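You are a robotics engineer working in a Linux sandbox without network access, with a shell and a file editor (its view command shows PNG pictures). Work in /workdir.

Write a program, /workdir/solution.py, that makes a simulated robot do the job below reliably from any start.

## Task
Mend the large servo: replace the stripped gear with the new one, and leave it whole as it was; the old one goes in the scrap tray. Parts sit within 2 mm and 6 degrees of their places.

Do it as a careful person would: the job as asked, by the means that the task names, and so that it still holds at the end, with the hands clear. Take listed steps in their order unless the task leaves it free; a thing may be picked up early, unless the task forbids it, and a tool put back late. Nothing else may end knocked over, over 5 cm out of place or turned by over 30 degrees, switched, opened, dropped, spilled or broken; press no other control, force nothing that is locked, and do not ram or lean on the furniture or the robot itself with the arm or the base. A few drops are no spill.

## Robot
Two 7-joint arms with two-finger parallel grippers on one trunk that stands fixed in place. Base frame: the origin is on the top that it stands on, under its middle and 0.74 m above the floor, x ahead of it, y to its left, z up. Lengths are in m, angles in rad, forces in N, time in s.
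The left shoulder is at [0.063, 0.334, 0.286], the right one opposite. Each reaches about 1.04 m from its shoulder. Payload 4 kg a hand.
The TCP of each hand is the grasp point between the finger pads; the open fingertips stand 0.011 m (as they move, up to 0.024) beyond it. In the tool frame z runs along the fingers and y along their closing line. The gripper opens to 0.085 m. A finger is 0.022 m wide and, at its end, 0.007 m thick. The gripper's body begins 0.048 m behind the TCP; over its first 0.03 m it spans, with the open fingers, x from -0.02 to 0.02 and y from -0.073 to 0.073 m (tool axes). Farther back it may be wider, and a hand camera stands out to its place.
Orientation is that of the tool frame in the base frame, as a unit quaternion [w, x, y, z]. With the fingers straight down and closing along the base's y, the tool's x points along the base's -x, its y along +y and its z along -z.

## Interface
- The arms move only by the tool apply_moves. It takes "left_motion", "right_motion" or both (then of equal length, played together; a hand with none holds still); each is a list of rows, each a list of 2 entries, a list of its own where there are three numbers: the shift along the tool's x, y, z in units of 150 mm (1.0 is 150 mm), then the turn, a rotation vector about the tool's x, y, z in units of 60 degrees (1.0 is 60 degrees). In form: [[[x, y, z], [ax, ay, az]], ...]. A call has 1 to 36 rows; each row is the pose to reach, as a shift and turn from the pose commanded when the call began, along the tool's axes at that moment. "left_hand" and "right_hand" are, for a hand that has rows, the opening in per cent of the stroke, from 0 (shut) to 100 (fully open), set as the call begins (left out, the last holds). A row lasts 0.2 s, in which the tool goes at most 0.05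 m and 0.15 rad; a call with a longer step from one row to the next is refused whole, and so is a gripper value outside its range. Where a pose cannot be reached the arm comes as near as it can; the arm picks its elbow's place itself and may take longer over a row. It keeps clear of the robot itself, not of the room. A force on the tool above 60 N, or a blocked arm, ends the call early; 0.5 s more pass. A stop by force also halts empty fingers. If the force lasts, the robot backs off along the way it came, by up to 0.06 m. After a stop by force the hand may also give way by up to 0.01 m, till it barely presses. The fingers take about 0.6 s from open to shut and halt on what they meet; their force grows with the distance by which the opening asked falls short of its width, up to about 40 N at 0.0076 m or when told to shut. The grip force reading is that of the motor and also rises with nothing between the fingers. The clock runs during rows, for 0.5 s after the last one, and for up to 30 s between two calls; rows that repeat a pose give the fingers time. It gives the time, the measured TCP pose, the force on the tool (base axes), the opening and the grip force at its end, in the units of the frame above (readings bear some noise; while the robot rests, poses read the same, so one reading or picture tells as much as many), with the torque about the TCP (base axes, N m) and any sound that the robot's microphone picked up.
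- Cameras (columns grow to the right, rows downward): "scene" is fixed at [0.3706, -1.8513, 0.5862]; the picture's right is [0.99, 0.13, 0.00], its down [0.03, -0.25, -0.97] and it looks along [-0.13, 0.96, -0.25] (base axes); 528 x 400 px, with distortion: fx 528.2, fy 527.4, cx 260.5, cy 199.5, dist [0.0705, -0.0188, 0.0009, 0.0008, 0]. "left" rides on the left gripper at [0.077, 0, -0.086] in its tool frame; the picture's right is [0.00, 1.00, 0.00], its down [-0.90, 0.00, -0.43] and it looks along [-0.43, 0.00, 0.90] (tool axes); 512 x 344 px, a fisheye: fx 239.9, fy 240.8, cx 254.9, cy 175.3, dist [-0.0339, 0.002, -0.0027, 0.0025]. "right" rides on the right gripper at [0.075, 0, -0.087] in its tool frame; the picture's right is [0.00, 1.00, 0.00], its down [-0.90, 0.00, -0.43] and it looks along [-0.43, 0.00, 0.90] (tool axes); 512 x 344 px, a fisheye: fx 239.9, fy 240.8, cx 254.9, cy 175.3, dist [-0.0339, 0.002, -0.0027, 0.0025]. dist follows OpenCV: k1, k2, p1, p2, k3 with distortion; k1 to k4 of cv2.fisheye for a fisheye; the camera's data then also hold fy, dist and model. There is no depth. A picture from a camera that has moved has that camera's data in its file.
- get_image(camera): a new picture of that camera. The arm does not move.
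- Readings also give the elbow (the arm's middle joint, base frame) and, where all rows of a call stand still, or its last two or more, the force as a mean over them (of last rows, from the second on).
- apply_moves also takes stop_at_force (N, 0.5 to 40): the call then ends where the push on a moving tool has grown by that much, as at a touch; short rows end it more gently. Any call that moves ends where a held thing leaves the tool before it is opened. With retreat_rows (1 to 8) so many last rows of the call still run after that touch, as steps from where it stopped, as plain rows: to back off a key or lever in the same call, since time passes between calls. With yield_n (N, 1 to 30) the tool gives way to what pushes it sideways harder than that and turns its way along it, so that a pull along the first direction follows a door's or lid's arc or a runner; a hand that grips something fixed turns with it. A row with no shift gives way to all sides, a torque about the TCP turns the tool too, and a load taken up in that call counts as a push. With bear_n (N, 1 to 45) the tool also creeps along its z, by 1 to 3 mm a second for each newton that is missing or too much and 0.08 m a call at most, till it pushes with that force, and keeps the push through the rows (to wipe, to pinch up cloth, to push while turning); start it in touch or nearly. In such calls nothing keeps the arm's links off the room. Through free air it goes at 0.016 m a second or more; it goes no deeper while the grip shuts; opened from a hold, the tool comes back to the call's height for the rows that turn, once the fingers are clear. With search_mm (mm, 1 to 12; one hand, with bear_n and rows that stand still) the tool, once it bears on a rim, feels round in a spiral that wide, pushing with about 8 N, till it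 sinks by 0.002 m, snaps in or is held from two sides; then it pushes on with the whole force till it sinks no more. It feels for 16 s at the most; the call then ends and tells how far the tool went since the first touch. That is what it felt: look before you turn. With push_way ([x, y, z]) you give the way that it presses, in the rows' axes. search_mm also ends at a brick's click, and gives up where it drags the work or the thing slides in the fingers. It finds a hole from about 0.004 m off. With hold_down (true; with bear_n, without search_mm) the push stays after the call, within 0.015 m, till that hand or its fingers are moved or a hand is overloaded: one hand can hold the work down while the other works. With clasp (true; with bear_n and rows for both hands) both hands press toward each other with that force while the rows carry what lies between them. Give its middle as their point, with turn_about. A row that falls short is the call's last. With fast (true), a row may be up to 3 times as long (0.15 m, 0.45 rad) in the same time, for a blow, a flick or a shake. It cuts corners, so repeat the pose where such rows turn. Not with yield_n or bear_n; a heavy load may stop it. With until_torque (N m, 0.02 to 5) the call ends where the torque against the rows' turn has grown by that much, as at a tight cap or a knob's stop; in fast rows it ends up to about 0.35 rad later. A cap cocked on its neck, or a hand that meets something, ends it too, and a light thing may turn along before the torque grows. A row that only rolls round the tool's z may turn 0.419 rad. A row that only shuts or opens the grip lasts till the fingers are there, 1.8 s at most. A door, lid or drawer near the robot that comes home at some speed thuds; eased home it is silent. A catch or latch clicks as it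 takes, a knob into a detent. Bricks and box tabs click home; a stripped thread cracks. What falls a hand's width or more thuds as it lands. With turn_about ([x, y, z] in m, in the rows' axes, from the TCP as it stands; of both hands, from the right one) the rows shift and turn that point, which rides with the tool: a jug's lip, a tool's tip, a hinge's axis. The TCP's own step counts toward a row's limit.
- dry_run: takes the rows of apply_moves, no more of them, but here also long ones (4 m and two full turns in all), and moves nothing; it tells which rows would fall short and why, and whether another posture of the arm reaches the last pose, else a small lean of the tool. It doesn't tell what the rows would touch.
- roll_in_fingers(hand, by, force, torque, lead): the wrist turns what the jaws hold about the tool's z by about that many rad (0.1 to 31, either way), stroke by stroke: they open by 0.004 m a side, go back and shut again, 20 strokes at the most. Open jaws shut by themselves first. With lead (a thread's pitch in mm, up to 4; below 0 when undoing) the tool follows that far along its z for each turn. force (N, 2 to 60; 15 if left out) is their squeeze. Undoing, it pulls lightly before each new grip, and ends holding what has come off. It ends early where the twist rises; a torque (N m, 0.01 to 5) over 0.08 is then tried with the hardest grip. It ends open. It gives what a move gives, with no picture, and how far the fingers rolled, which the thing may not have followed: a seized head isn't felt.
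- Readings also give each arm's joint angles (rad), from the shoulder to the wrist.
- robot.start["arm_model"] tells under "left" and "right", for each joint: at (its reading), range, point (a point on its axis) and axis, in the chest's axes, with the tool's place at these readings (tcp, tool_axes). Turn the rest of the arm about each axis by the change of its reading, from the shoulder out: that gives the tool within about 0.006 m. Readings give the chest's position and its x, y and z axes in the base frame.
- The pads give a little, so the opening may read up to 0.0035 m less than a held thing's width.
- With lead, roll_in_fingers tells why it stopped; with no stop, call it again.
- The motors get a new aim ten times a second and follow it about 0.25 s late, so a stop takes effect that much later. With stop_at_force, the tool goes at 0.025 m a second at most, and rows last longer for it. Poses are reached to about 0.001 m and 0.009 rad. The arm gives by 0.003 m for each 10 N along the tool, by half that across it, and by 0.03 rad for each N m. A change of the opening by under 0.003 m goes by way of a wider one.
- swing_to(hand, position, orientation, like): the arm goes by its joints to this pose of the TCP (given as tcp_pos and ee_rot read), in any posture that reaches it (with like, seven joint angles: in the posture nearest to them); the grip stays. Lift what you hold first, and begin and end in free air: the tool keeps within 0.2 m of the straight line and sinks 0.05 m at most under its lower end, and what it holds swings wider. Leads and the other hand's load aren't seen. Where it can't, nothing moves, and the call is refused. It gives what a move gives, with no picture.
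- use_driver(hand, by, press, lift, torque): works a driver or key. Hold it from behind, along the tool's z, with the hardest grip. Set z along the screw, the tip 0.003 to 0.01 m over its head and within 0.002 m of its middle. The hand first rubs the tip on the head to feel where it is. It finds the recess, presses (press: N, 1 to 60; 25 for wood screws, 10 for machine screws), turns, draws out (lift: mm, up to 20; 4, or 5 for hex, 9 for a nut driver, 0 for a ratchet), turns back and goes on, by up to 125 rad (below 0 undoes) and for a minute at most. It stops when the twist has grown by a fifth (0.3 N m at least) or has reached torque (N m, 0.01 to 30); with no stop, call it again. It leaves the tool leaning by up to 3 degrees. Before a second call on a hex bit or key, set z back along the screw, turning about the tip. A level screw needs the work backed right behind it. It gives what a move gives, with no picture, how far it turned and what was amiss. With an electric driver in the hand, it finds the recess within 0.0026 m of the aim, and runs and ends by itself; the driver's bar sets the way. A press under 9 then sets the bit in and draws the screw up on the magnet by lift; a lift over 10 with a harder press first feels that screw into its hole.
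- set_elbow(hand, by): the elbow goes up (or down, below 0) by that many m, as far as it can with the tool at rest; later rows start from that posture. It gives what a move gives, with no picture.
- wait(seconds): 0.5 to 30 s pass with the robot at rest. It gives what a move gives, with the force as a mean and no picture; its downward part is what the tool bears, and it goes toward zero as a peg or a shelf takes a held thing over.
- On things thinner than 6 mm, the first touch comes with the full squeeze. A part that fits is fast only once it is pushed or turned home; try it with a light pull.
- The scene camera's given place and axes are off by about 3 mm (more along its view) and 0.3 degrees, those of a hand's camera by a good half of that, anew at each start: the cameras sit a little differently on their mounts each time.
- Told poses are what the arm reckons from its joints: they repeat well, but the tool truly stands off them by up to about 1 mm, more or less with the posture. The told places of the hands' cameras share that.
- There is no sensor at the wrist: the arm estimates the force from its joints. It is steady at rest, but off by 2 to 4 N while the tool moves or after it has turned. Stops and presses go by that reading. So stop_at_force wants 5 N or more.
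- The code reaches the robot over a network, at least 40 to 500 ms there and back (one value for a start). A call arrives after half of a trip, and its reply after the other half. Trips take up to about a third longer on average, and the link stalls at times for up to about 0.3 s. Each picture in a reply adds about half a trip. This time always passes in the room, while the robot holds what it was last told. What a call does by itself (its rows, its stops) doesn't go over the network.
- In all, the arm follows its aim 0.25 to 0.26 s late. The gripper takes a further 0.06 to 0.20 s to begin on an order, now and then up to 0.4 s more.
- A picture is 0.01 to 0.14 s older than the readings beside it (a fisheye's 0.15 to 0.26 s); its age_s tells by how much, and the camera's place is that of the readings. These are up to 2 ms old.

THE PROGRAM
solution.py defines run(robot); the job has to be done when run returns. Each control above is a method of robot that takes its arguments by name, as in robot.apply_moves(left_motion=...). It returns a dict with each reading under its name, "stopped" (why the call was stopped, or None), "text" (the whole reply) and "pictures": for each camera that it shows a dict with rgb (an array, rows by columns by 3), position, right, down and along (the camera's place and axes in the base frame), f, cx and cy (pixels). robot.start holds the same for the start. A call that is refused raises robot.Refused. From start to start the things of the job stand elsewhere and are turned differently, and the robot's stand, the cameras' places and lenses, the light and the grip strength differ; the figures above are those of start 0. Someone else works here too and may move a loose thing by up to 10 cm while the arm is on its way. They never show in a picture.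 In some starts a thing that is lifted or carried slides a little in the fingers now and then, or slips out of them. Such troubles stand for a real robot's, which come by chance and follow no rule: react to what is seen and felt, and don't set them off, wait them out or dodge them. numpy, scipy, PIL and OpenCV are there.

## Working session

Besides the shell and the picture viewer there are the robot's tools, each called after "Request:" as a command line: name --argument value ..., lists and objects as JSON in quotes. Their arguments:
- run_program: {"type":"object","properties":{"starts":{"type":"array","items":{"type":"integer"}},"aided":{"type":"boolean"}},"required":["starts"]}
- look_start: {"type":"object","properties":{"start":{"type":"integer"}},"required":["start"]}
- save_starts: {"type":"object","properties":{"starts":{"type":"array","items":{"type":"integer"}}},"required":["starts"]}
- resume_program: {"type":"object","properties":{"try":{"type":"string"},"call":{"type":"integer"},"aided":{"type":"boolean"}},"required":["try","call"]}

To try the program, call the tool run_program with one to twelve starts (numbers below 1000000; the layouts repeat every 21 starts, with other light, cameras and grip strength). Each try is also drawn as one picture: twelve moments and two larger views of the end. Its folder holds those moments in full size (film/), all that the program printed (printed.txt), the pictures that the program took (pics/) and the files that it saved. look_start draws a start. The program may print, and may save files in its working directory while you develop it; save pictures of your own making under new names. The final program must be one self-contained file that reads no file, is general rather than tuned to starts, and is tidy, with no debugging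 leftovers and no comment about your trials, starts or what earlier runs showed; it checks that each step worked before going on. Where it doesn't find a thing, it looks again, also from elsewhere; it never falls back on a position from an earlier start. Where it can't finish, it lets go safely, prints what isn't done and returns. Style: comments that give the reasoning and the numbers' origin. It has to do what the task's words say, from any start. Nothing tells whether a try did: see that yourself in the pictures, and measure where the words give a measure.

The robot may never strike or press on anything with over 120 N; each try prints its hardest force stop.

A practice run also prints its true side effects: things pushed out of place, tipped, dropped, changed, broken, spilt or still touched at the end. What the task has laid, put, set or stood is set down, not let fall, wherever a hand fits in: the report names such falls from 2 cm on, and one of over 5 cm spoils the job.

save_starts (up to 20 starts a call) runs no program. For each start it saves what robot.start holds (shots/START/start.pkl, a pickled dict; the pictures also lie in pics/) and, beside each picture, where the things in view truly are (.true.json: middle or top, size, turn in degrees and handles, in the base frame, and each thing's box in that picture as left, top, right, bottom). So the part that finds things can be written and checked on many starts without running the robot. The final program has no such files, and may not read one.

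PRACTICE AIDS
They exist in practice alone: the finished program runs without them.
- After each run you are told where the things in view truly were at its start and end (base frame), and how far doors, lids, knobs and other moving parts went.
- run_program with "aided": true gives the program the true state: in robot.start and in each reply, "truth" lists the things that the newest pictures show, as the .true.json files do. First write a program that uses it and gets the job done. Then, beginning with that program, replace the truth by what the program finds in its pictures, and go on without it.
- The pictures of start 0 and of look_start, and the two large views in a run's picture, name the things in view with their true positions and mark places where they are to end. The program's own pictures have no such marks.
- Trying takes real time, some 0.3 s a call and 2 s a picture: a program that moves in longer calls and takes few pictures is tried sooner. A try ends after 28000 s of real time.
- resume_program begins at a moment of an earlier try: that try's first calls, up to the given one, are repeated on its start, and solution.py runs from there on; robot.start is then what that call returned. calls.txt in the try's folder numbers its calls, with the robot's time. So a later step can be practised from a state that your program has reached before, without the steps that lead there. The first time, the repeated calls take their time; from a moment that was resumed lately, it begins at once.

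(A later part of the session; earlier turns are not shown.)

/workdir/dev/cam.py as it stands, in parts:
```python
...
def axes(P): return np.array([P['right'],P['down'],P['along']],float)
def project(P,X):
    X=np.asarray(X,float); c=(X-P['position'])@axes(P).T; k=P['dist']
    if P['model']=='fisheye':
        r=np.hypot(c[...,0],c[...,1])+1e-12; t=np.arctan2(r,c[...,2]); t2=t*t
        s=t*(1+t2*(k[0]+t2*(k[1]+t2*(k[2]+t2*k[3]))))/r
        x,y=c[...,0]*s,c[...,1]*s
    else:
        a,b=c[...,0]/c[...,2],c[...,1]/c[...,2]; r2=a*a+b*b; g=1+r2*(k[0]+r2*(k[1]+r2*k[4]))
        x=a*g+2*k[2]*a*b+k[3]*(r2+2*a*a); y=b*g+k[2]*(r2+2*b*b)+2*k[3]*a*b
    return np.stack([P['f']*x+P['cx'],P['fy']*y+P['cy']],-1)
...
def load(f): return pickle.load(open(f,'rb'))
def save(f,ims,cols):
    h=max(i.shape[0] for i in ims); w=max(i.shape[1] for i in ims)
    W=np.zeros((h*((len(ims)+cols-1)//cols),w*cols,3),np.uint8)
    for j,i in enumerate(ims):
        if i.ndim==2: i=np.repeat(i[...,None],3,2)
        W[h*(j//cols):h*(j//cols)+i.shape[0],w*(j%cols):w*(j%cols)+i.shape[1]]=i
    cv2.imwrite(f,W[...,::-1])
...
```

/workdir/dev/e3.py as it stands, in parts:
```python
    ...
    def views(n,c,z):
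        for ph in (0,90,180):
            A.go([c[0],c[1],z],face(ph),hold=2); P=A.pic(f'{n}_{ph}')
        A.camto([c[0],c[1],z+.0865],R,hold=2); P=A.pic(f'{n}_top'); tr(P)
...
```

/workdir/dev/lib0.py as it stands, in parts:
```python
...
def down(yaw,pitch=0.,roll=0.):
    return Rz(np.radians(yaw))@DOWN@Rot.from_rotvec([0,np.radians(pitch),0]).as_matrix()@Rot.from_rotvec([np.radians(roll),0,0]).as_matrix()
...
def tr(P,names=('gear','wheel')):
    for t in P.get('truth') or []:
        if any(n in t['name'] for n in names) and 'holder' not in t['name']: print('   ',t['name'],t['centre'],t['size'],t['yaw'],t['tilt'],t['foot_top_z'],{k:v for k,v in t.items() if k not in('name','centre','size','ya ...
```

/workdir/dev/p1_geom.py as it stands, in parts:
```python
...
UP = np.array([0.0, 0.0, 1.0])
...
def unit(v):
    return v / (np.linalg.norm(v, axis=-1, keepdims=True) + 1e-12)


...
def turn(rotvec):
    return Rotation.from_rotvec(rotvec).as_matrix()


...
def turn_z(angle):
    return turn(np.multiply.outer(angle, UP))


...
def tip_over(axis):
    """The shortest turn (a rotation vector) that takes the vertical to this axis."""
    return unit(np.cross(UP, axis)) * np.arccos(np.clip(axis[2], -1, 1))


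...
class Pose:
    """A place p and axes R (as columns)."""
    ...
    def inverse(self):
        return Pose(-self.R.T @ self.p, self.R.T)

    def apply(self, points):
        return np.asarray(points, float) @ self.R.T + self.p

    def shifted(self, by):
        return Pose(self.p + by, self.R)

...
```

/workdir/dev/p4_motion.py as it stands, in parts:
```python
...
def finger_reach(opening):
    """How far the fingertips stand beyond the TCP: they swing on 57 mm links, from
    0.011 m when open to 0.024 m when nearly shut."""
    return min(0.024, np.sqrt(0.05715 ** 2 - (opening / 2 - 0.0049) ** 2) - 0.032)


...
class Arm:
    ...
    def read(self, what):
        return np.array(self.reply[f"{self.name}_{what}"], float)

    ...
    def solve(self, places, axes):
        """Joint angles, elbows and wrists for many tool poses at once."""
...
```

View /workdir/pics/a.png

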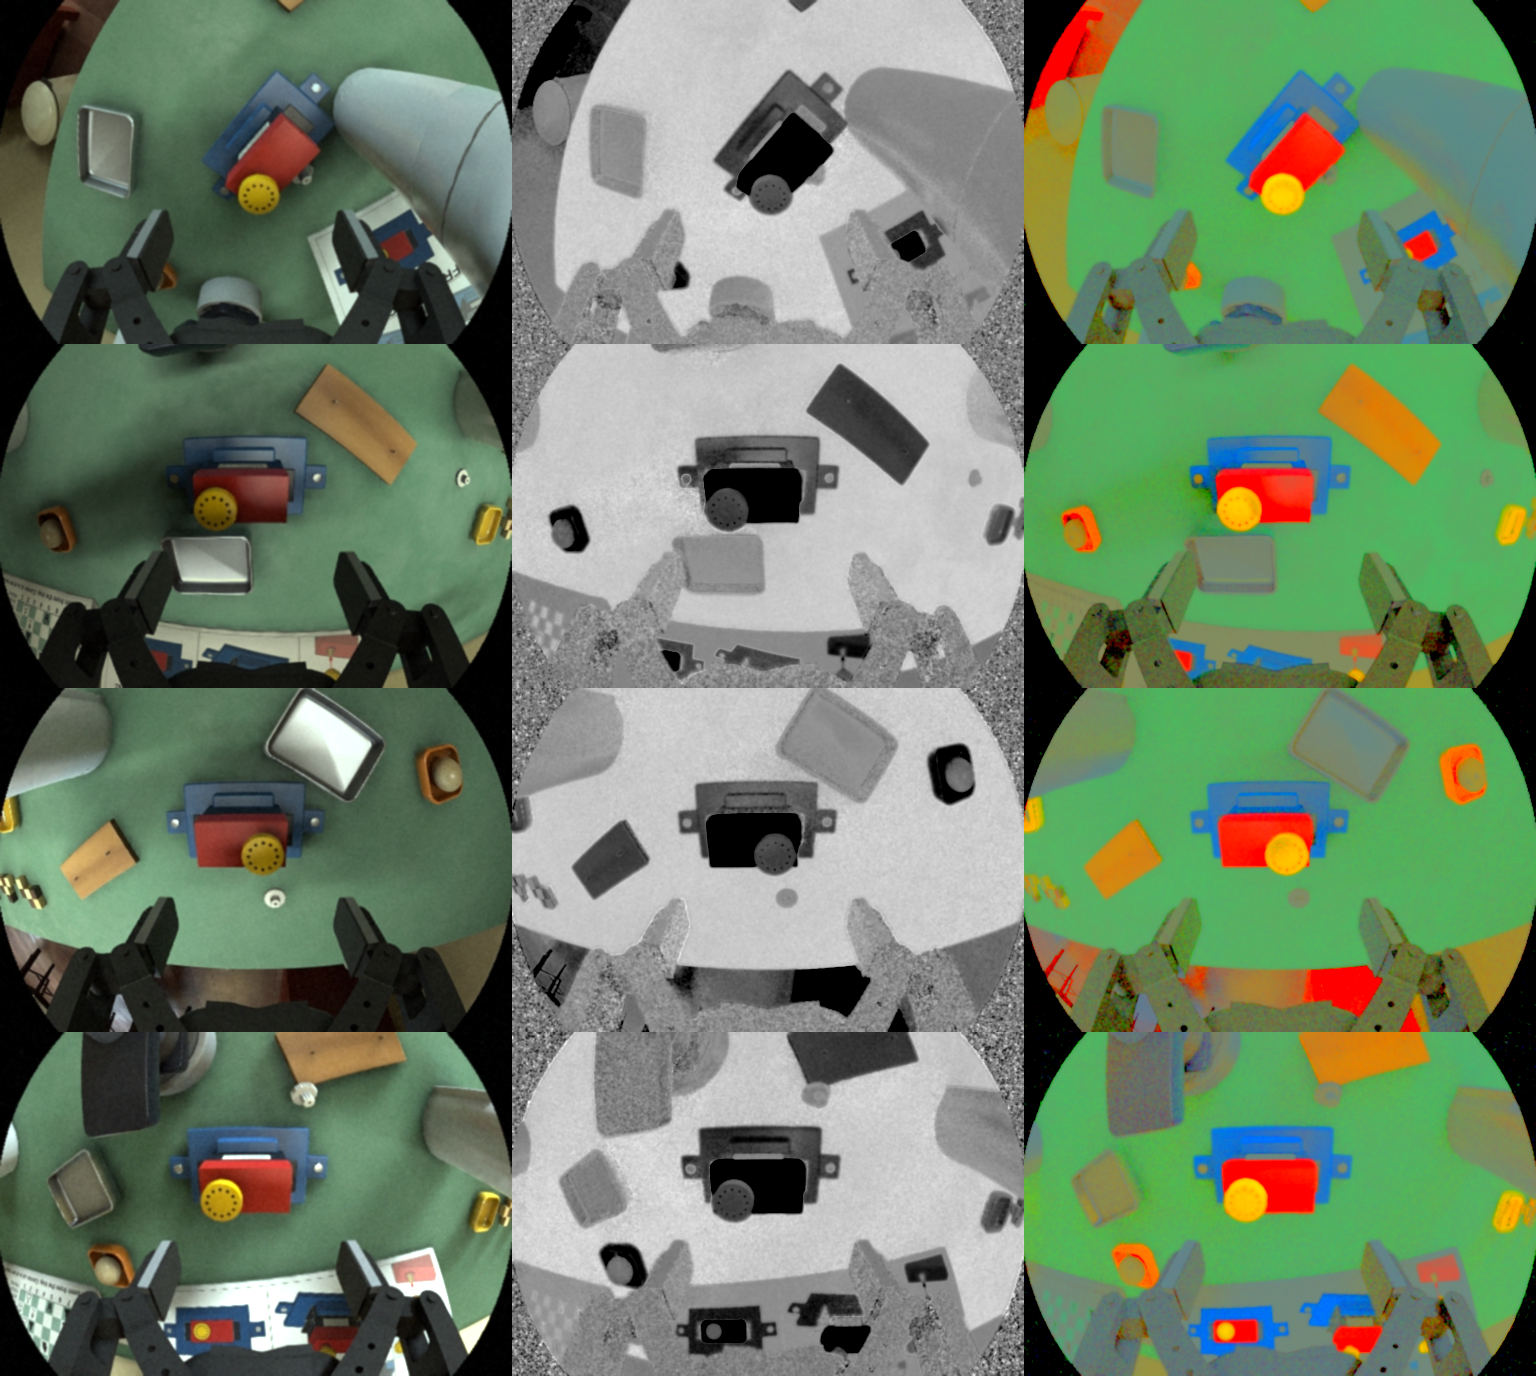

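```bash
cd /workdir
cat > dev/p2_parts.py <<'E'
# ======================================================================
# The things of the job (sizes measured in the hand cameras' pictures)
# ======================================================================

def cylinder(diameter, bottom, top, x=0.0):
    angles = np.arange(24) * np.pi / 12
    rim = diameter / 2 * np.c_[np.cos(angles), np.sin(angles)] + [x, 0]
    return np.vstack([np.c_[rim, np.full(24, z)] for z in (bottom, top)])


def box(length, width, bottom, top):
    return np.array(list(itertools.product((-length / 2, length / 2), (-width / 2, width / 2), (bottom, top))))


def rounded(length, width, radius, z):
    corners = box(length - 2 * radius, width - 2 * radius, 0, 0)[::2]
    return np.vstack([corner + cylinder(2 * radius, z, z)[:24:2] for corner in corners])


class Thing:
    """Convex pieces of one colour, in a frame at the middle of the thing's foot."""

    def __init__(self, name, colour, pieces):
        self.name, self.colour, self.pieces = name, colour, pieces
        self.corners = np.vstack(pieces)
        self.radius = np.hypot(*self.corners[:, :2].T).max()
        self.half_width = self.corners[:, 1].max()
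        self.height = self.corners[:, 2].max()
        self.round = self.radius < 1.05 * self.half_width
        widest = max(pieces, key=lambda piece: piece[:, 1].max())
        self.middle = widest[:, 2].mean() * UP
        self.pose = None                 # None while it isn't known where it lies

    @property
    def place(self):
        return self.pose.apply(self.middle)


class Part(Thing):
    """A part of the servo.

    seat: its foot in the servo's frame.   grip: the width at which it is held upright.
    tips: the height on it that the fingertips stay above.
    engages: how far above its seat it meets the pin or shaft that guides it.
    snaps: it has to be pressed home.      keeps_turn: it goes back turned as it was.
    """

    def __init__(self, name, colour, pieces, seat, grip, tips, engages, snaps=False, keeps_turn=True):
        super().__init__(name, colour, pieces)
        self.seat, self.grip, self.tips, self.engages = Pose(seat), grip, tips, engages
        self.snaps, self.keeps_turn = snaps, keeps_turn
        self.seated = False


# The servo's frame lies on the bench under the cover's middle, with x toward the wheel.
OUTPUT_X, MIDDLE_X, DECK = 0.016, -0.003, 0.052
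# What stays of it when it is stripped down: lugs, base plate, clamps, case, pins.
SERVO_BODY = [box(0.15, 0.024, 0, 0.008), box(0.106, 0.082, 0, 0.01), box(0.056, 0.056, 0, 0.028),
              box(0.088, 0.037, 0, DECK), box(0.05, 0.01, 0, 0.068)]
TRAY_FLOOR = 0.004


def make_parts():
    """The wheel, the cover, the output gear, the stripped gear and the new gear."""
    middle_gear = dict(pieces=[cylinder(0.024, 0, 0.006), cylinder(0.0105, 0.006, 0.016)],
                       seat=(MIDDLE_X, 0, DECK), grip=0.01, tips=0.008, engages=0.016, keeps_turn=False)
    return (Part("drive wheel", "yellow", [cylinder(0.015, 0, 0.0075), cylinder(0.028, 0.0075, 0.0155)],
                 seat=(OUTPUT_X, 0, 0.078), grip=0.028, tips=0.005, engages=0.008, snaps=True),
            Part("gear cover", "red", [box(0.068, 0.036, 0, 0.0235), cylinder(0.015, 0.0235, 0.026, OUTPUT_X)],
                 seat=(0, 0, 0.049), grip=0.036, tips=0.007, engages=0.037, snaps=True),
            Part("output gear", "brass", [cylinder(0.0243, 0.0065, 0.0125), cylinder(0.008, 0.0125, 0.034)],
                 seat=(OUTPUT_X, 0, DECK), grip=0.008, tips=0.0185, engages=0.012),
            Part("stripped gear", "grey", **middle_gear),
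            Part("new gear", "white", **middle_gear))


def make_tray():
    return Thing("scrap tray", "neutral",
                 [np.vstack([rounded(0.092, 0.072, 0.01, 0.0), rounded(0.1, 0.08, 0.01, 0.024)])])
E
cat > dev/p3_vision.py <<'E'
# ======================================================================
# Seeing
# ======================================================================

# The green bench top in a picture in which white things come out grey. Each picture is
# scaled to this, which takes out the light's strength and the camera's colour cast.
BENCH_COLOUR = np.array([93.0, 118.0, 96.0], np.float32)


def ramp(value, zero, one):
    return np.clip((value - zero) / (one - zero), 0, 1)


def sample(image, pixels):
    """The image at these (..., 2) pixel places; 0 outside it."""
    grid = pixels.reshape(len(pixels), -1, 2).astype(np.float32)
    values = cv2.remap(image, grid, None, cv2.INTER_LINEAR)
    return values.reshape(pixels.shape[:-1] + image.shape[2:])


def disc(radius):
    """A round kernel with this radius in cells."""
    span = np.arange(-int(np.ceil(radius)), int(np.ceil(radius)) + 1)
    return (np.hypot(*np.meshgrid(span, span)) <= radius).astype(np.uint8)


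class View:
    """A hand camera's picture. mount is the correction of that camera's place, in the tool frame."""

    def __init__(self, picture, tool, opening, mount, bare_points):
        self.picture, self.tool, self.mount = picture, tool, mount
        self.axes = np.array([picture["right"], picture["down"], picture["along"]], float)
        rgb = cv2.GaussianBlur(picture["rgb"].astype(np.float32), (0, 0), 0.7)
        self.seen = self._unhidden(opening)
        pixels = self.project(bare_points)
        pixels = pixels[sample(self.seen, pixels) > 0.99]
        bench = np.median(sample(rgb, pixels), axis=0) if len(pixels) > 20 else BENCH_COLOUR
        rgb *= BENCH_COLOUR / np.maximum(bench, 1)
        self.bright = rgb.mean(2) / BENCH_COLOUR.mean()
        # Ratios of the channels don't change in a shadow; the 6 keeps the grain of dark pixels down.
        red, green, blue = cv2.split(np.log(rgb + 6))
        self.red_green, self.green_blue = red - green, green - blue
        self._likeness = {}

    @property
    def position(self):
        return self.picture["position"] + self.tool.R @ self.mount

    def project(self, points):
        x, y, z = np.moveaxis((points - self.position) @ self.axes.T, -1, 0)
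        aside = np.hypot(x, y) + 1e-9
        angle = np.minimum(np.arctan2(aside, z), 1.5)
        scale = angle * np.polyval(np.r_[self.picture["dist"][::-1], 1], angle ** 2) / aside
        return np.stack([self.picture["cx"] + self.picture["f"] * x * scale,
                         self.picture["cy"] + self.picture["fy"] * y * scale], -1)

    def _unhidden(self, opening):
        """1 where the picture shows the room: inside the lens's circle and beside the fingers."""
        rows, columns = self.picture["rgb"].shape[:2]
        seen = np.zeros((rows, columns), np.float32)
        cv2.circle(seen, (round(self.picture["cx"]), round(self.picture["cy"])), columns // 2 - 6, 1, -1)
        half, tip = opening / 2, finger_reach(opening)
        pad = list(itertools.product((-0.012, 0.012), (half - 0.001, half + 0.008), (tip + 0.001, tip - 0.04)))
        back = list(itertools.product((-0.008, 0.008), (half, half + 0.016), (tip - 0.006, tip - 0.04)))
        links = [(x, y, z) for x in (-0.021, 0.021) for y, z in
                 ((half, tip - 0.04), (half + 0.034, tip - 0.046), (0.075, -0.06), (0.004, -0.07))]
        palm = list(itertools.product((-0.021, 0.021), (0, 0.04), (-0.046, -0.075)))
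        for corners, side in itertools.product((pad, back, links, palm), (-1, 1)):
            pixels = self.project(self.tool.apply(np.multiply(corners, [1, side, 1])))
            cv2.fillConvexPoly(seen, cv2.convexHull(np.round(pixels).astype(np.int32)), 0)
        return cv2.erode(seen, disc(1.5))

    def likeness(self, colour):
        """From 0 to 1, how much each pixel looks like this colour. Each ramp lies halfway
        between the readings of that material and of the ones it has to be told from."""
        if colour not in self._likeness:
            rg, gb = self.red_green, self.green_blue
            green, warm = (gb - rg) / 2, rg + gb
            if colour == "bench":
                like = ramp(green, 0.08, 0.15) * ramp(np.abs(warm), 0.4, 0.3) * ramp(self.bright, 0.1, 0.2)
            elif colour == "neutral":
                like = ramp(green, 0.16, 0.06) * ramp(warm, 0.55, 0.3) * ramp(warm, -0.45, -0.22)
            elif colour == "white":
                like = self.likeness("neutral") * ramp(self.bright, 0.3, 0.55)
            elif colour == "grey":
                like = self.likeness("neutral")
            elif colour == "red":
                like = ramp(rg, 0.2, 0.6) * ramp(gb - 0.5 * rg, 0.25, 0.0)
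            elif colour == "blue":
                like = ramp(warm, -0.25, -0.45) * ramp(gb, 0.0, -0.15)
            else:   # the yellow plastic and the brass differ only in brightness
                like = ramp(gb, 0.35, 0.8) * ramp(rg - 0.5 * gb, 0.15, -0.05) * ramp(rg, -0.1, 0.05)
            self._likeness[colour] = like.astype(np.float32)
        return self._likeness[colour]

    def outline(self, thing, pose):
        """Points on the thing (base frame) that lie on its silhouette, about 2 pixels apart,
        their pixels, and the silhouette's outward normals there."""
        hulls = []
        for piece in thing.pieces:
            corners = pose.apply(piece)
            pixels = self.project(corners)
            order = cv2.convexHull(pixels.astype(np.float32), returnPoints=False)[:, 0]
            hulls.append((corners[order], pixels[order]))
        points, onward = [], []
        for corners, pixels in hulls:
            edges = np.roll(corners, -1, 0) - corners
            ends = np.r_[0, np.cumsum(np.linalg.norm(np.roll(pixels, -1, 0) - pixels, axis=1))]
            at = np.interp(np.arange(0.5, ends[-1], 2.0), ends, np.arange(len(ends)))
            edge = at.astype(int)
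            here = corners[edge] + (at - edge)[:, None] * edges[edge]
            shown, spots = np.ones(len(here), bool), self.project(here)
            for _, other in hulls:
                if other is not pixels:
                    outward = unit(np.roll(other, -1, 0) - other) @ [[0, -1], [1, 0]]
                    shown &= (spots @ outward.T - (other * outward).sum(1)).max(1) > 0.7
            points.append(here[shown])
            onward.append(edges[edge][shown])
        points, onward = np.vstack(points), np.vstack(onward)
        pixels = self.project(points)
        return points, pixels, unit(self.project(points + 0.01 * onward) - pixels) @ [[0, -1], [1, 0]]

    def edges(self, thing, pose, reach):
        """Where the thing's colour ends, within reach (m) of its silhouette: the points, how their
        pixels move outward per metre that they move, how far out the edge is, and how clear it is."""
        points, pixels, normals = self.outline(thing, pose)
        if not len(points):
            return points, points, np.zeros(0), np.zeros(0)
        span = np.ceil(reach * self.picture["f"] / np.linalg.norm(pose.p - self.position)) + 3
        steps = np.arange(-span, span + 0.1, 0.5)
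        across = pixels[:, None] + steps[:, None] * normals[:, None]
        drop = -ndimage.gaussian_filter1d(sample(self.likeness(thing.colour), across), 2.0, order=1, mode="nearest")
        drop *= ndimage.minimum_filter1d(sample(self.seen, across), 5) > 0.99
        best = 1 + np.argmax((drop * (1 - 0.4 * (steps / span) ** 2))[:, 1:-1], axis=1)
        before, peak, after = (drop[np.arange(len(drop)), best + k] for k in (-1, 0, 1))
        out = steps[best] + 0.25 * np.clip((after - before) / np.maximum(2 * peak - before - after, 1e-6), -2, 2)
        # A full step in a picture blurred by a pixel falls by about 0.14 in half a pixel.
        clear = ramp(np.minimum(before, after), 0.03, 0.11) * (sample(self.seen, pixels) > 0.99)
        moves = np.stack([((self.project(points + 1e-4 * axis) - pixels) * normals).sum(1) / 1e-4
                          for axis in np.eye(3)], 1)
        return points, moves, out, clear

    def silhouette(self, thing, pose):
        inside = np.zeros(self.seen.shape, np.uint8)
        for piece in thing.pieces:
            pixels = self.project(pose.apply(piece))
            pixels -= 0.5 * unit(pixels - pixels.mean(0))      # the filling adds half a pixel
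            cv2.fillConvexPoly(inside, cv2.convexHull(np.round(16 * pixels).astype(np.int32)), 1, shift=4)
        return inside

    def agreement(self, thing, pose):
        """Overlap (0 to 1) of the silhouette with the thing's colour in and 4 mm round it,
        and the share of the silhouette that is in sight."""
        inside = self.silhouette(thing, pose)
        rim = 0.004 * self.picture["f"] / np.linalg.norm(pose.p - self.position)
        around = cv2.dilate(inside, disc(min(rim + 1, 12))) - inside
        like = self.likeness(thing.colour) * self.seen
        in_sight = (inside * self.seen).sum()
        return (inside * like).sum() / (in_sight + (around * like).sum() + 1), in_sight / (inside.sum() + 1.0)


def agreement(views, thing, pose):
    overlap, in_sight = np.array([view.agreement(thing, pose) for view in views]).T
    return overlap @ in_sight / max(in_sight.sum(), 0.3)


def fit(views, members, pose, leeway, reach=0.008, axes=np.eye(3), mount=None):
    """Move a pose until the silhouettes of its members, (thing, pose in that frame), lie on
    the edges in the views.

    leeway: how far it may be off along and about the three axes (m, rad; 0 holds it fixed).
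    mount: a camera's correction, which is then found too, in place.
    """
    leeway = np.r_[leeway, np.full(3, 0.0 if mount is None else 0.002), 0.5]
    pivot = members[0][1].apply(members[0][0].middle)
    total = np.zeros(10)       # in units of the leeway; the last is how far colours bleed outward, in pixels
    for within in np.geomspace(reach, 0.0012, 7):
        rows, misses, weights = [], [], []
        for view, (thing, offset) in itertools.product(views, members):
            points, moves, out, clear = view.edges(thing, pose * offset, within)
            out = out - total[9] * leeway[9]
            own = -moves @ view.tool.R if view.mount is mount else 0 * moves
            rows.append(np.c_[moves @ axes, np.cross(points - pose.apply(pivot), moves) @ axes,
                              own, np.ones(len(out))])
            misses.append(out)
            weights.append(clear / (1 + (out / (0.4 + 0.3 * within * np.linalg.norm(moves, axis=1))) ** 2))
        rows, misses, weights = np.vstack(rows) * leeway, np.concatenate(misses), np.concatenate(weights)
        step = np.linalg.solve(rows.T @ (weights[:, None] * rows) + np.eye(10), rows.T @ (weights * misses) - total)
        step /= max(1.0, np.linalg.norm((step * leeway)[3:6]) / 0.3)
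        total += step
        step *= leeway
        R = turn(axes @ step[3:6]) @ pose.R
        pose = Pose(pose.apply(pivot) + axes @ step[:3] - R @ pivot, R)
        if mount is not None:
            mount += step[6:9]
    return pose


ON_A_LEVEL = np.array([0.02, 0.02, 0.0, 0.0, 0.0, 0.5])
UPRIGHT = np.array([0.02, 0.02, 0.02, 0.0, 0.0, 0.5])
ANY_WAY = np.array([0.02, 0.02, 0.02, 0.5, 0.5, 0.5])


def fit_thing(views, thing, pose, leeway, **options):
    found = fit(views, [(thing, Pose([0, 0, 0]))], pose, leeway, **options)
    if thing.round:     # a silhouette doesn't show its turn, so that stays as it was
        found.R = pose.R @ turn(tip_over(pose.R.T @ found.axis))
    return found
E
cat > dev/off.py <<'E'
import sys,glob,pickle,os
sys.path.insert(0,'/workdir/dev')
from cam import load,save,ticks
for f in sorted(glob.glob('/workdir/dev/p[0-9]_*.py')): exec(compile(open(f).read(),f,'exec'))
np.set_printoptions(precision=2,suppress=True,linewidth=200)
BARE=np.array([(x,y,0) for x in np.arange(.0,.33,.02) for y in np.arange(-.45,.65,.02)])
def mkview(P,mount=None):
    v=View(P,Pose(P['tcp'],P['R']),P['w'],P.get('mount',np.zeros(3)) if mount is None else mount,P.get('bare',BARE)); v.T={t['name']:t for t in P.get('truth') or []}; return v
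def tpose(t,th): return Pose([t['centre'][0],t['centre'][1],t['foot_top_z'][0]],turn_z(np.radians(t['yaw'])))
def crop(v,c,things=(),half=50,sc=4,img=None):
    o=np.round(v.project(np.array(c))).astype(int)-half
    im=v.picture['rgb'] if img is None else np.repeat((img*255).astype(np.uint8)[...,None],3,2)
    im=(im*(.6+.4*v.seen[...,None])+(1-v.seen[...,None])*[0,0,50]).astype(np.uint8)
    im=cv2.warpAffine(im,np.array([[sc,0,-(o[0]-.5)*sc-.5],[0,sc,-(o[1]-.5)*sc-.5]]),(int(2*half*sc),int(2*half*sc)),flags=cv2.INTER_CUBIC)
    for th,pose in things:
        for p in v.outline(th,pose)[1]: cv2.circle(im,tuple(np.round((p-o+.5)*sc-.5).astype(int).tolist()),1,(255,0,255),-1)
    return im
E
cat > /tmp/v.py <<'E'
import sys; sys.path.insert(0,'dev')
from off import *
import time
wheel,cover,outg,old,new=make_parts(); tray=make_tray()
ims=[];S={}
for f in sorted(glob.glob('runs/008*/views.pkl')):
    V=load(f); m=np.zeros(3); vs=[mkview(P,m) for P in V[4:]]
    T=vs[0].T; s=tpose(T['gear cover'],cover); s.p[2]=0; t=time.time()
    p=fit(vs,[(cover,cover.seat),(wheel,wheel.seat)],s.shifted([.003,-.002,0]),ON_A_LEVEL,mount=m)
    w=fit_thing(vs,wheel,p*wheel.seat,ANY_WAY,reach=.003); c=fit_thing(vs,cover,p*cover.seat,ANY_WAY,reach=.003)
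    print(f[9:17],(p.p-s.p)*1000,np.degrees(p.yaw).round(1),'mount',m*1000,'wheel',(p.inverse()*w).p*1000,np.degrees(w.tilt).round(1),'cover',(p.inverse()*c).p*1000,np.degrees(c.tilt).round(1),round(agreement(vs,wheel,w),2),round(agreement(vs,cover,c),2),round(time.time()-t,2))
    if len(ims)<8: ims.append(crop(vs[-1],c.p,[(wheel,p*wheel.seat),(cover,p*cover.seat)],half=60,sc=3))
    for v in [mkview(P) for P in V]:
        for th in (wheel,cover,new,tray):
            if th.name in v.T:
                k=cv2.erode(v.silhouette(th,tpose(v.T[th.name],th)),disc(2))*v.seen>0
                if th is cover: k&=cv2.dilate(v.silhouette(wheel,p*wheel.seat),disc(3))==0
                if k.sum()>20: S.setdefault(th.name,[]).append([np.median(a[k]) for a in (v.red_green,v.green_blue,v.bright,v.likeness(th.colour))])
for k in S: print(k,'\n',np.percentile(S[k],[3,15,50,85,97],axis=0).T)
save('pics/a.png',ims,4)
E
python3 /tmp/v.py
```

```text
start105 [ 0.73 -0.42  0.  ] 89.8 mount [-0.99  1.37  0.91] wheel [15.52 -0.06 78.22] 2.1 cover [-0.12  0.13 50.27] 3.5 0.92 0.71 0.13
start106 [0.51 1.15 0.  ] -90.0 mount [-3.62  1.25  1.27] wheel [15.19  0.29 78.35] 3.7 cover [ 0.36  0.29 48.82] 1.3 0.94 0.72 0.21
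start107 [ 0.14 -0.95  0.  ] 89.9 mount [-0.42 -0.31 -1.07] wheel [16.13  0.68 78.16] 5.0 cover [ 0.41 -0.25 48.85] 1.1 0.96 0.67 0.18
start108 [0.62 0.03 0.  ] -90.5 mount [-2.16  2.83 -1.16] wheel [15.6   0.72 78.3 ] 4.5 cover [ 0.15  0.12 48.85] 0.5 0.93 0.72 0.19
start112 [ 0.17 -0.14  0.  ] -90.2 mount [ 1.55  1.57 -3.64] wheel [15.99  1.29 78.23] 7.1 cover [ 0.32 -0.19 48.87] 0.9 0.91 0.72 0.19
start116 [ 1.07 -0.2   0.  ] -90.5 mount [-3.49 -0.94  4.42] wheel [15.69  0.66 78.41] 4.2 cover [ 0.09  0.18 48.74] 0.9 0.95 0.73 0.12
start117 [0.49 0.98 0.  ] -90.3 mount [-0.22 -1.85 -1.23] wheel [15.79  0.41 78.2 ] 3.0 cover [ 0.03  0.07 48.88] 0.5 0.92 0.71 0.11
start120 [ 0.21 -0.55  0.  ] 89.9 mount [ 2.    0.36 -4.34] wheel [15.03 -0.5  78.08] 4.6 cover [ 0.15  0.58 50.34] 5.2 0.89 0.69 0.08
drive wheel 
 [[0.11 0.13 0.17 0.21 0.24]
 [0.81 1.15 1.35 1.74 1.96]
 [0.65 0.94 1.32 1.52 1.62]
 [0.95 1.   1.   1.   1.  ]]
gear cover 
 [[0.67 0.88 1.05 1.14 1.28]
 [0.09 0.13 0.2  0.28 0.46]
 [0.44 0.55 0.72 0.83 1.08]
 [0.99 1.   1.   1.   1.  ]]
new gear 
 [[-0.09 -0.07 -0.04  0.02  1.  ]
 [ 0.02  0.04  0.09  0.13  0.79]
 [ 0.82  1.1   1.74  1.98  2.17]
 [ 0.    0.62  1.    1.    1.  ]]
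scrap tray 
 [[-0.09 -0.07 -0.04 -0.01  0.  ]
 [-0.01  0.01  0.04  0.08  0.15]
 [ 0.7   0.93  1.25  1.7   2.03]
 [ 0.56  1.    1.    1.    1.  ]]
```

View /workdir/pics/a.png

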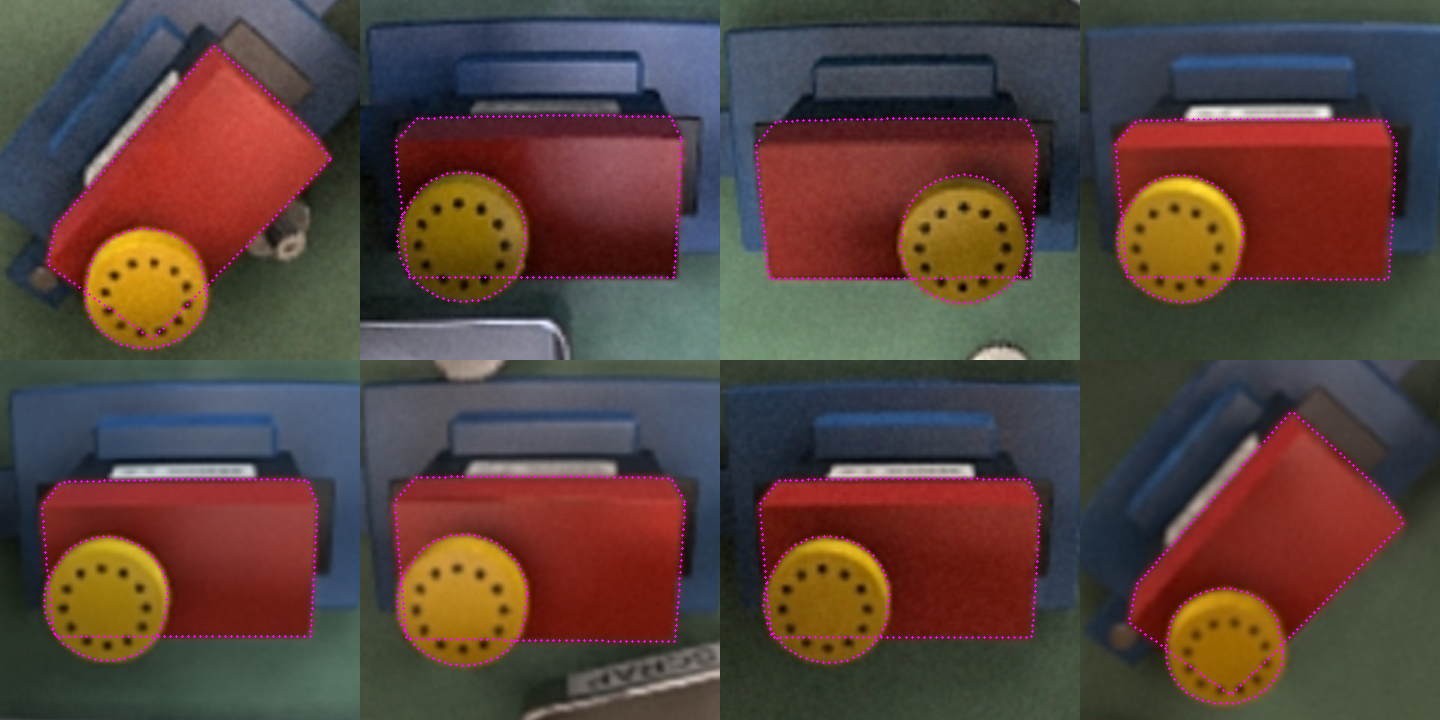

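```bash
cd /workdir && ls . dev runs && cat dev/mk.sh dev/p1_geom.py dev/p2_parts.py
```

```text
.:
dev
lay.py
pics
runs
shots
solution.py
start0

dev:
cam.py
e1.py
e2.py
e3.py
e4.py
lib0.py
mk.sh
mont.py
off.py
p1_geom.py
p2_parts.py
p3_vision.py
p4_motion.py
x_survey.py

runs:
003_start14
004_start14
005_start14
006_start14
007_start105
007_start106
008_start105
008_start106
008_start107
008_start108
008_start112
008_start116
008_start117
008_start120
#!/bin/bash
cd /workdir
python3 - "$@" <<'P'
import sys,glob
fs=sorted(glob.glob('dev/p[0-9]_*.py'))+sys.argv[1:]
open('solution.py','w').write('\n\n\n'.join(open(f).read().strip('\n') for f in fs)+'\n')
P
python3 -c "import ast;ast.parse(open('/workdir/solution.py').read())"
"""Mend the large servo."""
import itertools

import cv2
import numpy as np
from scipy import ndimage
from scipy.optimize import least_squares
from scipy.spatial.transform import Rotation

# ======================================================================
# Geometry
# ======================================================================

UP = np.array([0.0, 0.0, 1.0])
FINGERS_DOWN = np.diag([1.0, -1.0, -1.0])


def unit(v):
    return v / (np.linalg.norm(v, axis=-1, keepdims=True) + 1e-12)


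def wrap(angle, period=2 * np.pi):
    return (angle + period / 2) % period - period / 2


def turn(rotvec):
    return Rotation.from_rotvec(rotvec).as_matrix()


def turn_of(matrix):
    return Rotation.from_matrix(matrix).as_rotvec()


def turn_z(angle):
    return turn(np.multiply.outer(angle, UP))


def turn_y(angle):
    return turn(np.multiply.outer(angle, [0.0, 1.0, 0.0]))


def tip_over(axis):
    """The shortest turn (a rotation vector) that takes the vertical to this axis."""
    return unit(np.cross(UP, axis)) * np.arccos(np.clip(axis[2], -1, 1))


def tool_down(yaw, lean=0.0):
    """Tool axes with the fingers down and the camera on the side that yaw names.

    A lean above 0 turns the tool about its closing line so that the camera rises.
    """
    return turn_z(yaw) @ FINGERS_DOWN @ turn_y(lean)


class Pose:
    """A place p and axes R (as columns)."""

    def __init__(self, p, R=np.eye(3)):
        self.p = np.array(p, float)
        self.R = np.array(R, float)

    def __mul__(self, other):
        return Pose(self.p + self.R @ other.p, self.R @ other.R)

    def inverse(self):
        return Pose(-self.R.T @ self.p, self.R.T)

    def apply(self, points):
        return np.asarray(points, float) @ self.R.T + self.p

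    def shifted(self, by):
        return Pose(self.p + by, self.R)

    def raised(self, by):
        return self.shifted(by * UP)

    @property
    def axis(self):
        return self.R[:, 2]

    @property
    def tilt(self):
        return np.arccos(np.clip(self.R[2, 2], -1, 1))

    @property
    def yaw(self):
        return np.arctan2(self.R[1, 0], self.R[0, 0])
# ======================================================================
# The things of the job (sizes measured in the hand cameras' pictures)
# ======================================================================

def cylinder(diameter, bottom, top, x=0.0):
    angles = np.arange(24) * np.pi / 12
    rim = diameter / 2 * np.c_[np.cos(angles), np.sin(angles)] + [x, 0]
    return np.vstack([np.c_[rim, np.full(24, z)] for z in (bottom, top)])


def box(length, width, bottom, top):
    return np.array(list(itertools.product((-length / 2, length / 2), (-width / 2, width / 2), (bottom, top))))


def rounded(length, width, radius, z):
    corners = box(length - 2 * radius, width - 2 * radius, 0, 0)[::2]
    return np.vstack([corner + cylinder(2 * radius, z, z)[:24:2] for corner in corners])


class Thing:
    """Convex pieces of one colour, in a frame at the middle of the thing's foot."""

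    def __init__(self, name, colour, pieces):
        self.name, self.colour, self.pieces = name, colour, pieces
        self.corners = np.vstack(pieces)
        self.radius = np.hypot(*self.corners[:, :2].T).max()
        self.half_width = self.corners[:, 1].max()
        self.height = self.corners[:, 2].max()
        self.round = self.radius < 1.05 * self.half_width
        widest = max(pieces, key=lambda piece: piece[:, 1].max())
        self.middle = widest[:, 2].mean() * UP
        self.pose = None                 # None while it isn't known where it lies

    @property
    def place(self):
        return self.pose.apply(self.middle)


class Part(Thing):
    """A part of the servo.

    seat: its foot in the servo's frame.   grip: the width at which it is held upright.
    tips: the height on it that the fingertips stay above.
    engages: how far above its seat it meets the pin or shaft that guides it.
    snaps: it has to be pressed home.      keeps_turn: it goes back turned as it was.
    """

    def __init__(self, name, colour, pieces, seat, grip, tips, engages, snaps=False, keeps_turn=True):
        super().__init__(name, colour, pieces)
        self.seat, self.grip, self.tips, self.engages = Pose(seat), grip, tips, engages
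        self.snaps, self.keeps_turn = snaps, keeps_turn
        self.seated = False


# The servo's frame lies on the bench under the cover's middle, with x toward the wheel.
OUTPUT_X, MIDDLE_X, DECK = 0.016, -0.003, 0.052
# What stays of it when it is stripped down: lugs, base plate, clamps, case, pins.
SERVO_BODY = [box(0.15, 0.024, 0, 0.008), box(0.106, 0.082, 0, 0.01), box(0.056, 0.056, 0, 0.028),
              box(0.088, 0.037, 0, DECK), box(0.05, 0.01, 0, 0.068)]
TRAY_FLOOR = 0.004


def make_parts():
    """The wheel, the cover, the output gear, the stripped gear and the new gear."""
    middle_gear = dict(pieces=[cylinder(0.024, 0, 0.006), cylinder(0.0105, 0.006, 0.016)],
                       seat=(MIDDLE_X, 0, DECK), grip=0.01, tips=0.008, engages=0.016, keeps_turn=False)
    return (Part("drive wheel", "yellow", [cylinder(0.015, 0, 0.0075), cylinder(0.028, 0.0075, 0.0155)],
                 seat=(OUTPUT_X, 0, 0.078), grip=0.028, tips=0.005, engages=0.008, snaps=True),
            Part("gear cover", "red", [box(0.068, 0.036, 0, 0.0235), cylinder(0.015, 0.0235, 0.026, OUTPUT_X)],
                 seat=(0, 0, 0.049), grip=0.036, tips=0.007, engages=0.037, snaps=True),
            Part("output gear", "brass", [cylinder(0.0243, 0.0065, 0.0125), cylinder(0.008, 0.0125, 0.034)],
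                 seat=(OUTPUT_X, 0, DECK), grip=0.008, tips=0.0185, engages=0.012),
            Part("stripped gear", "grey", **middle_gear),
            Part("new gear", "white", **middle_gear))


def make_tray():
    return Thing("scrap tray", "neutral",
                 [np.vstack([rounded(0.092, 0.072, 0.01, 0.0), rounded(0.1, 0.08, 0.01, 0.024)])])
```

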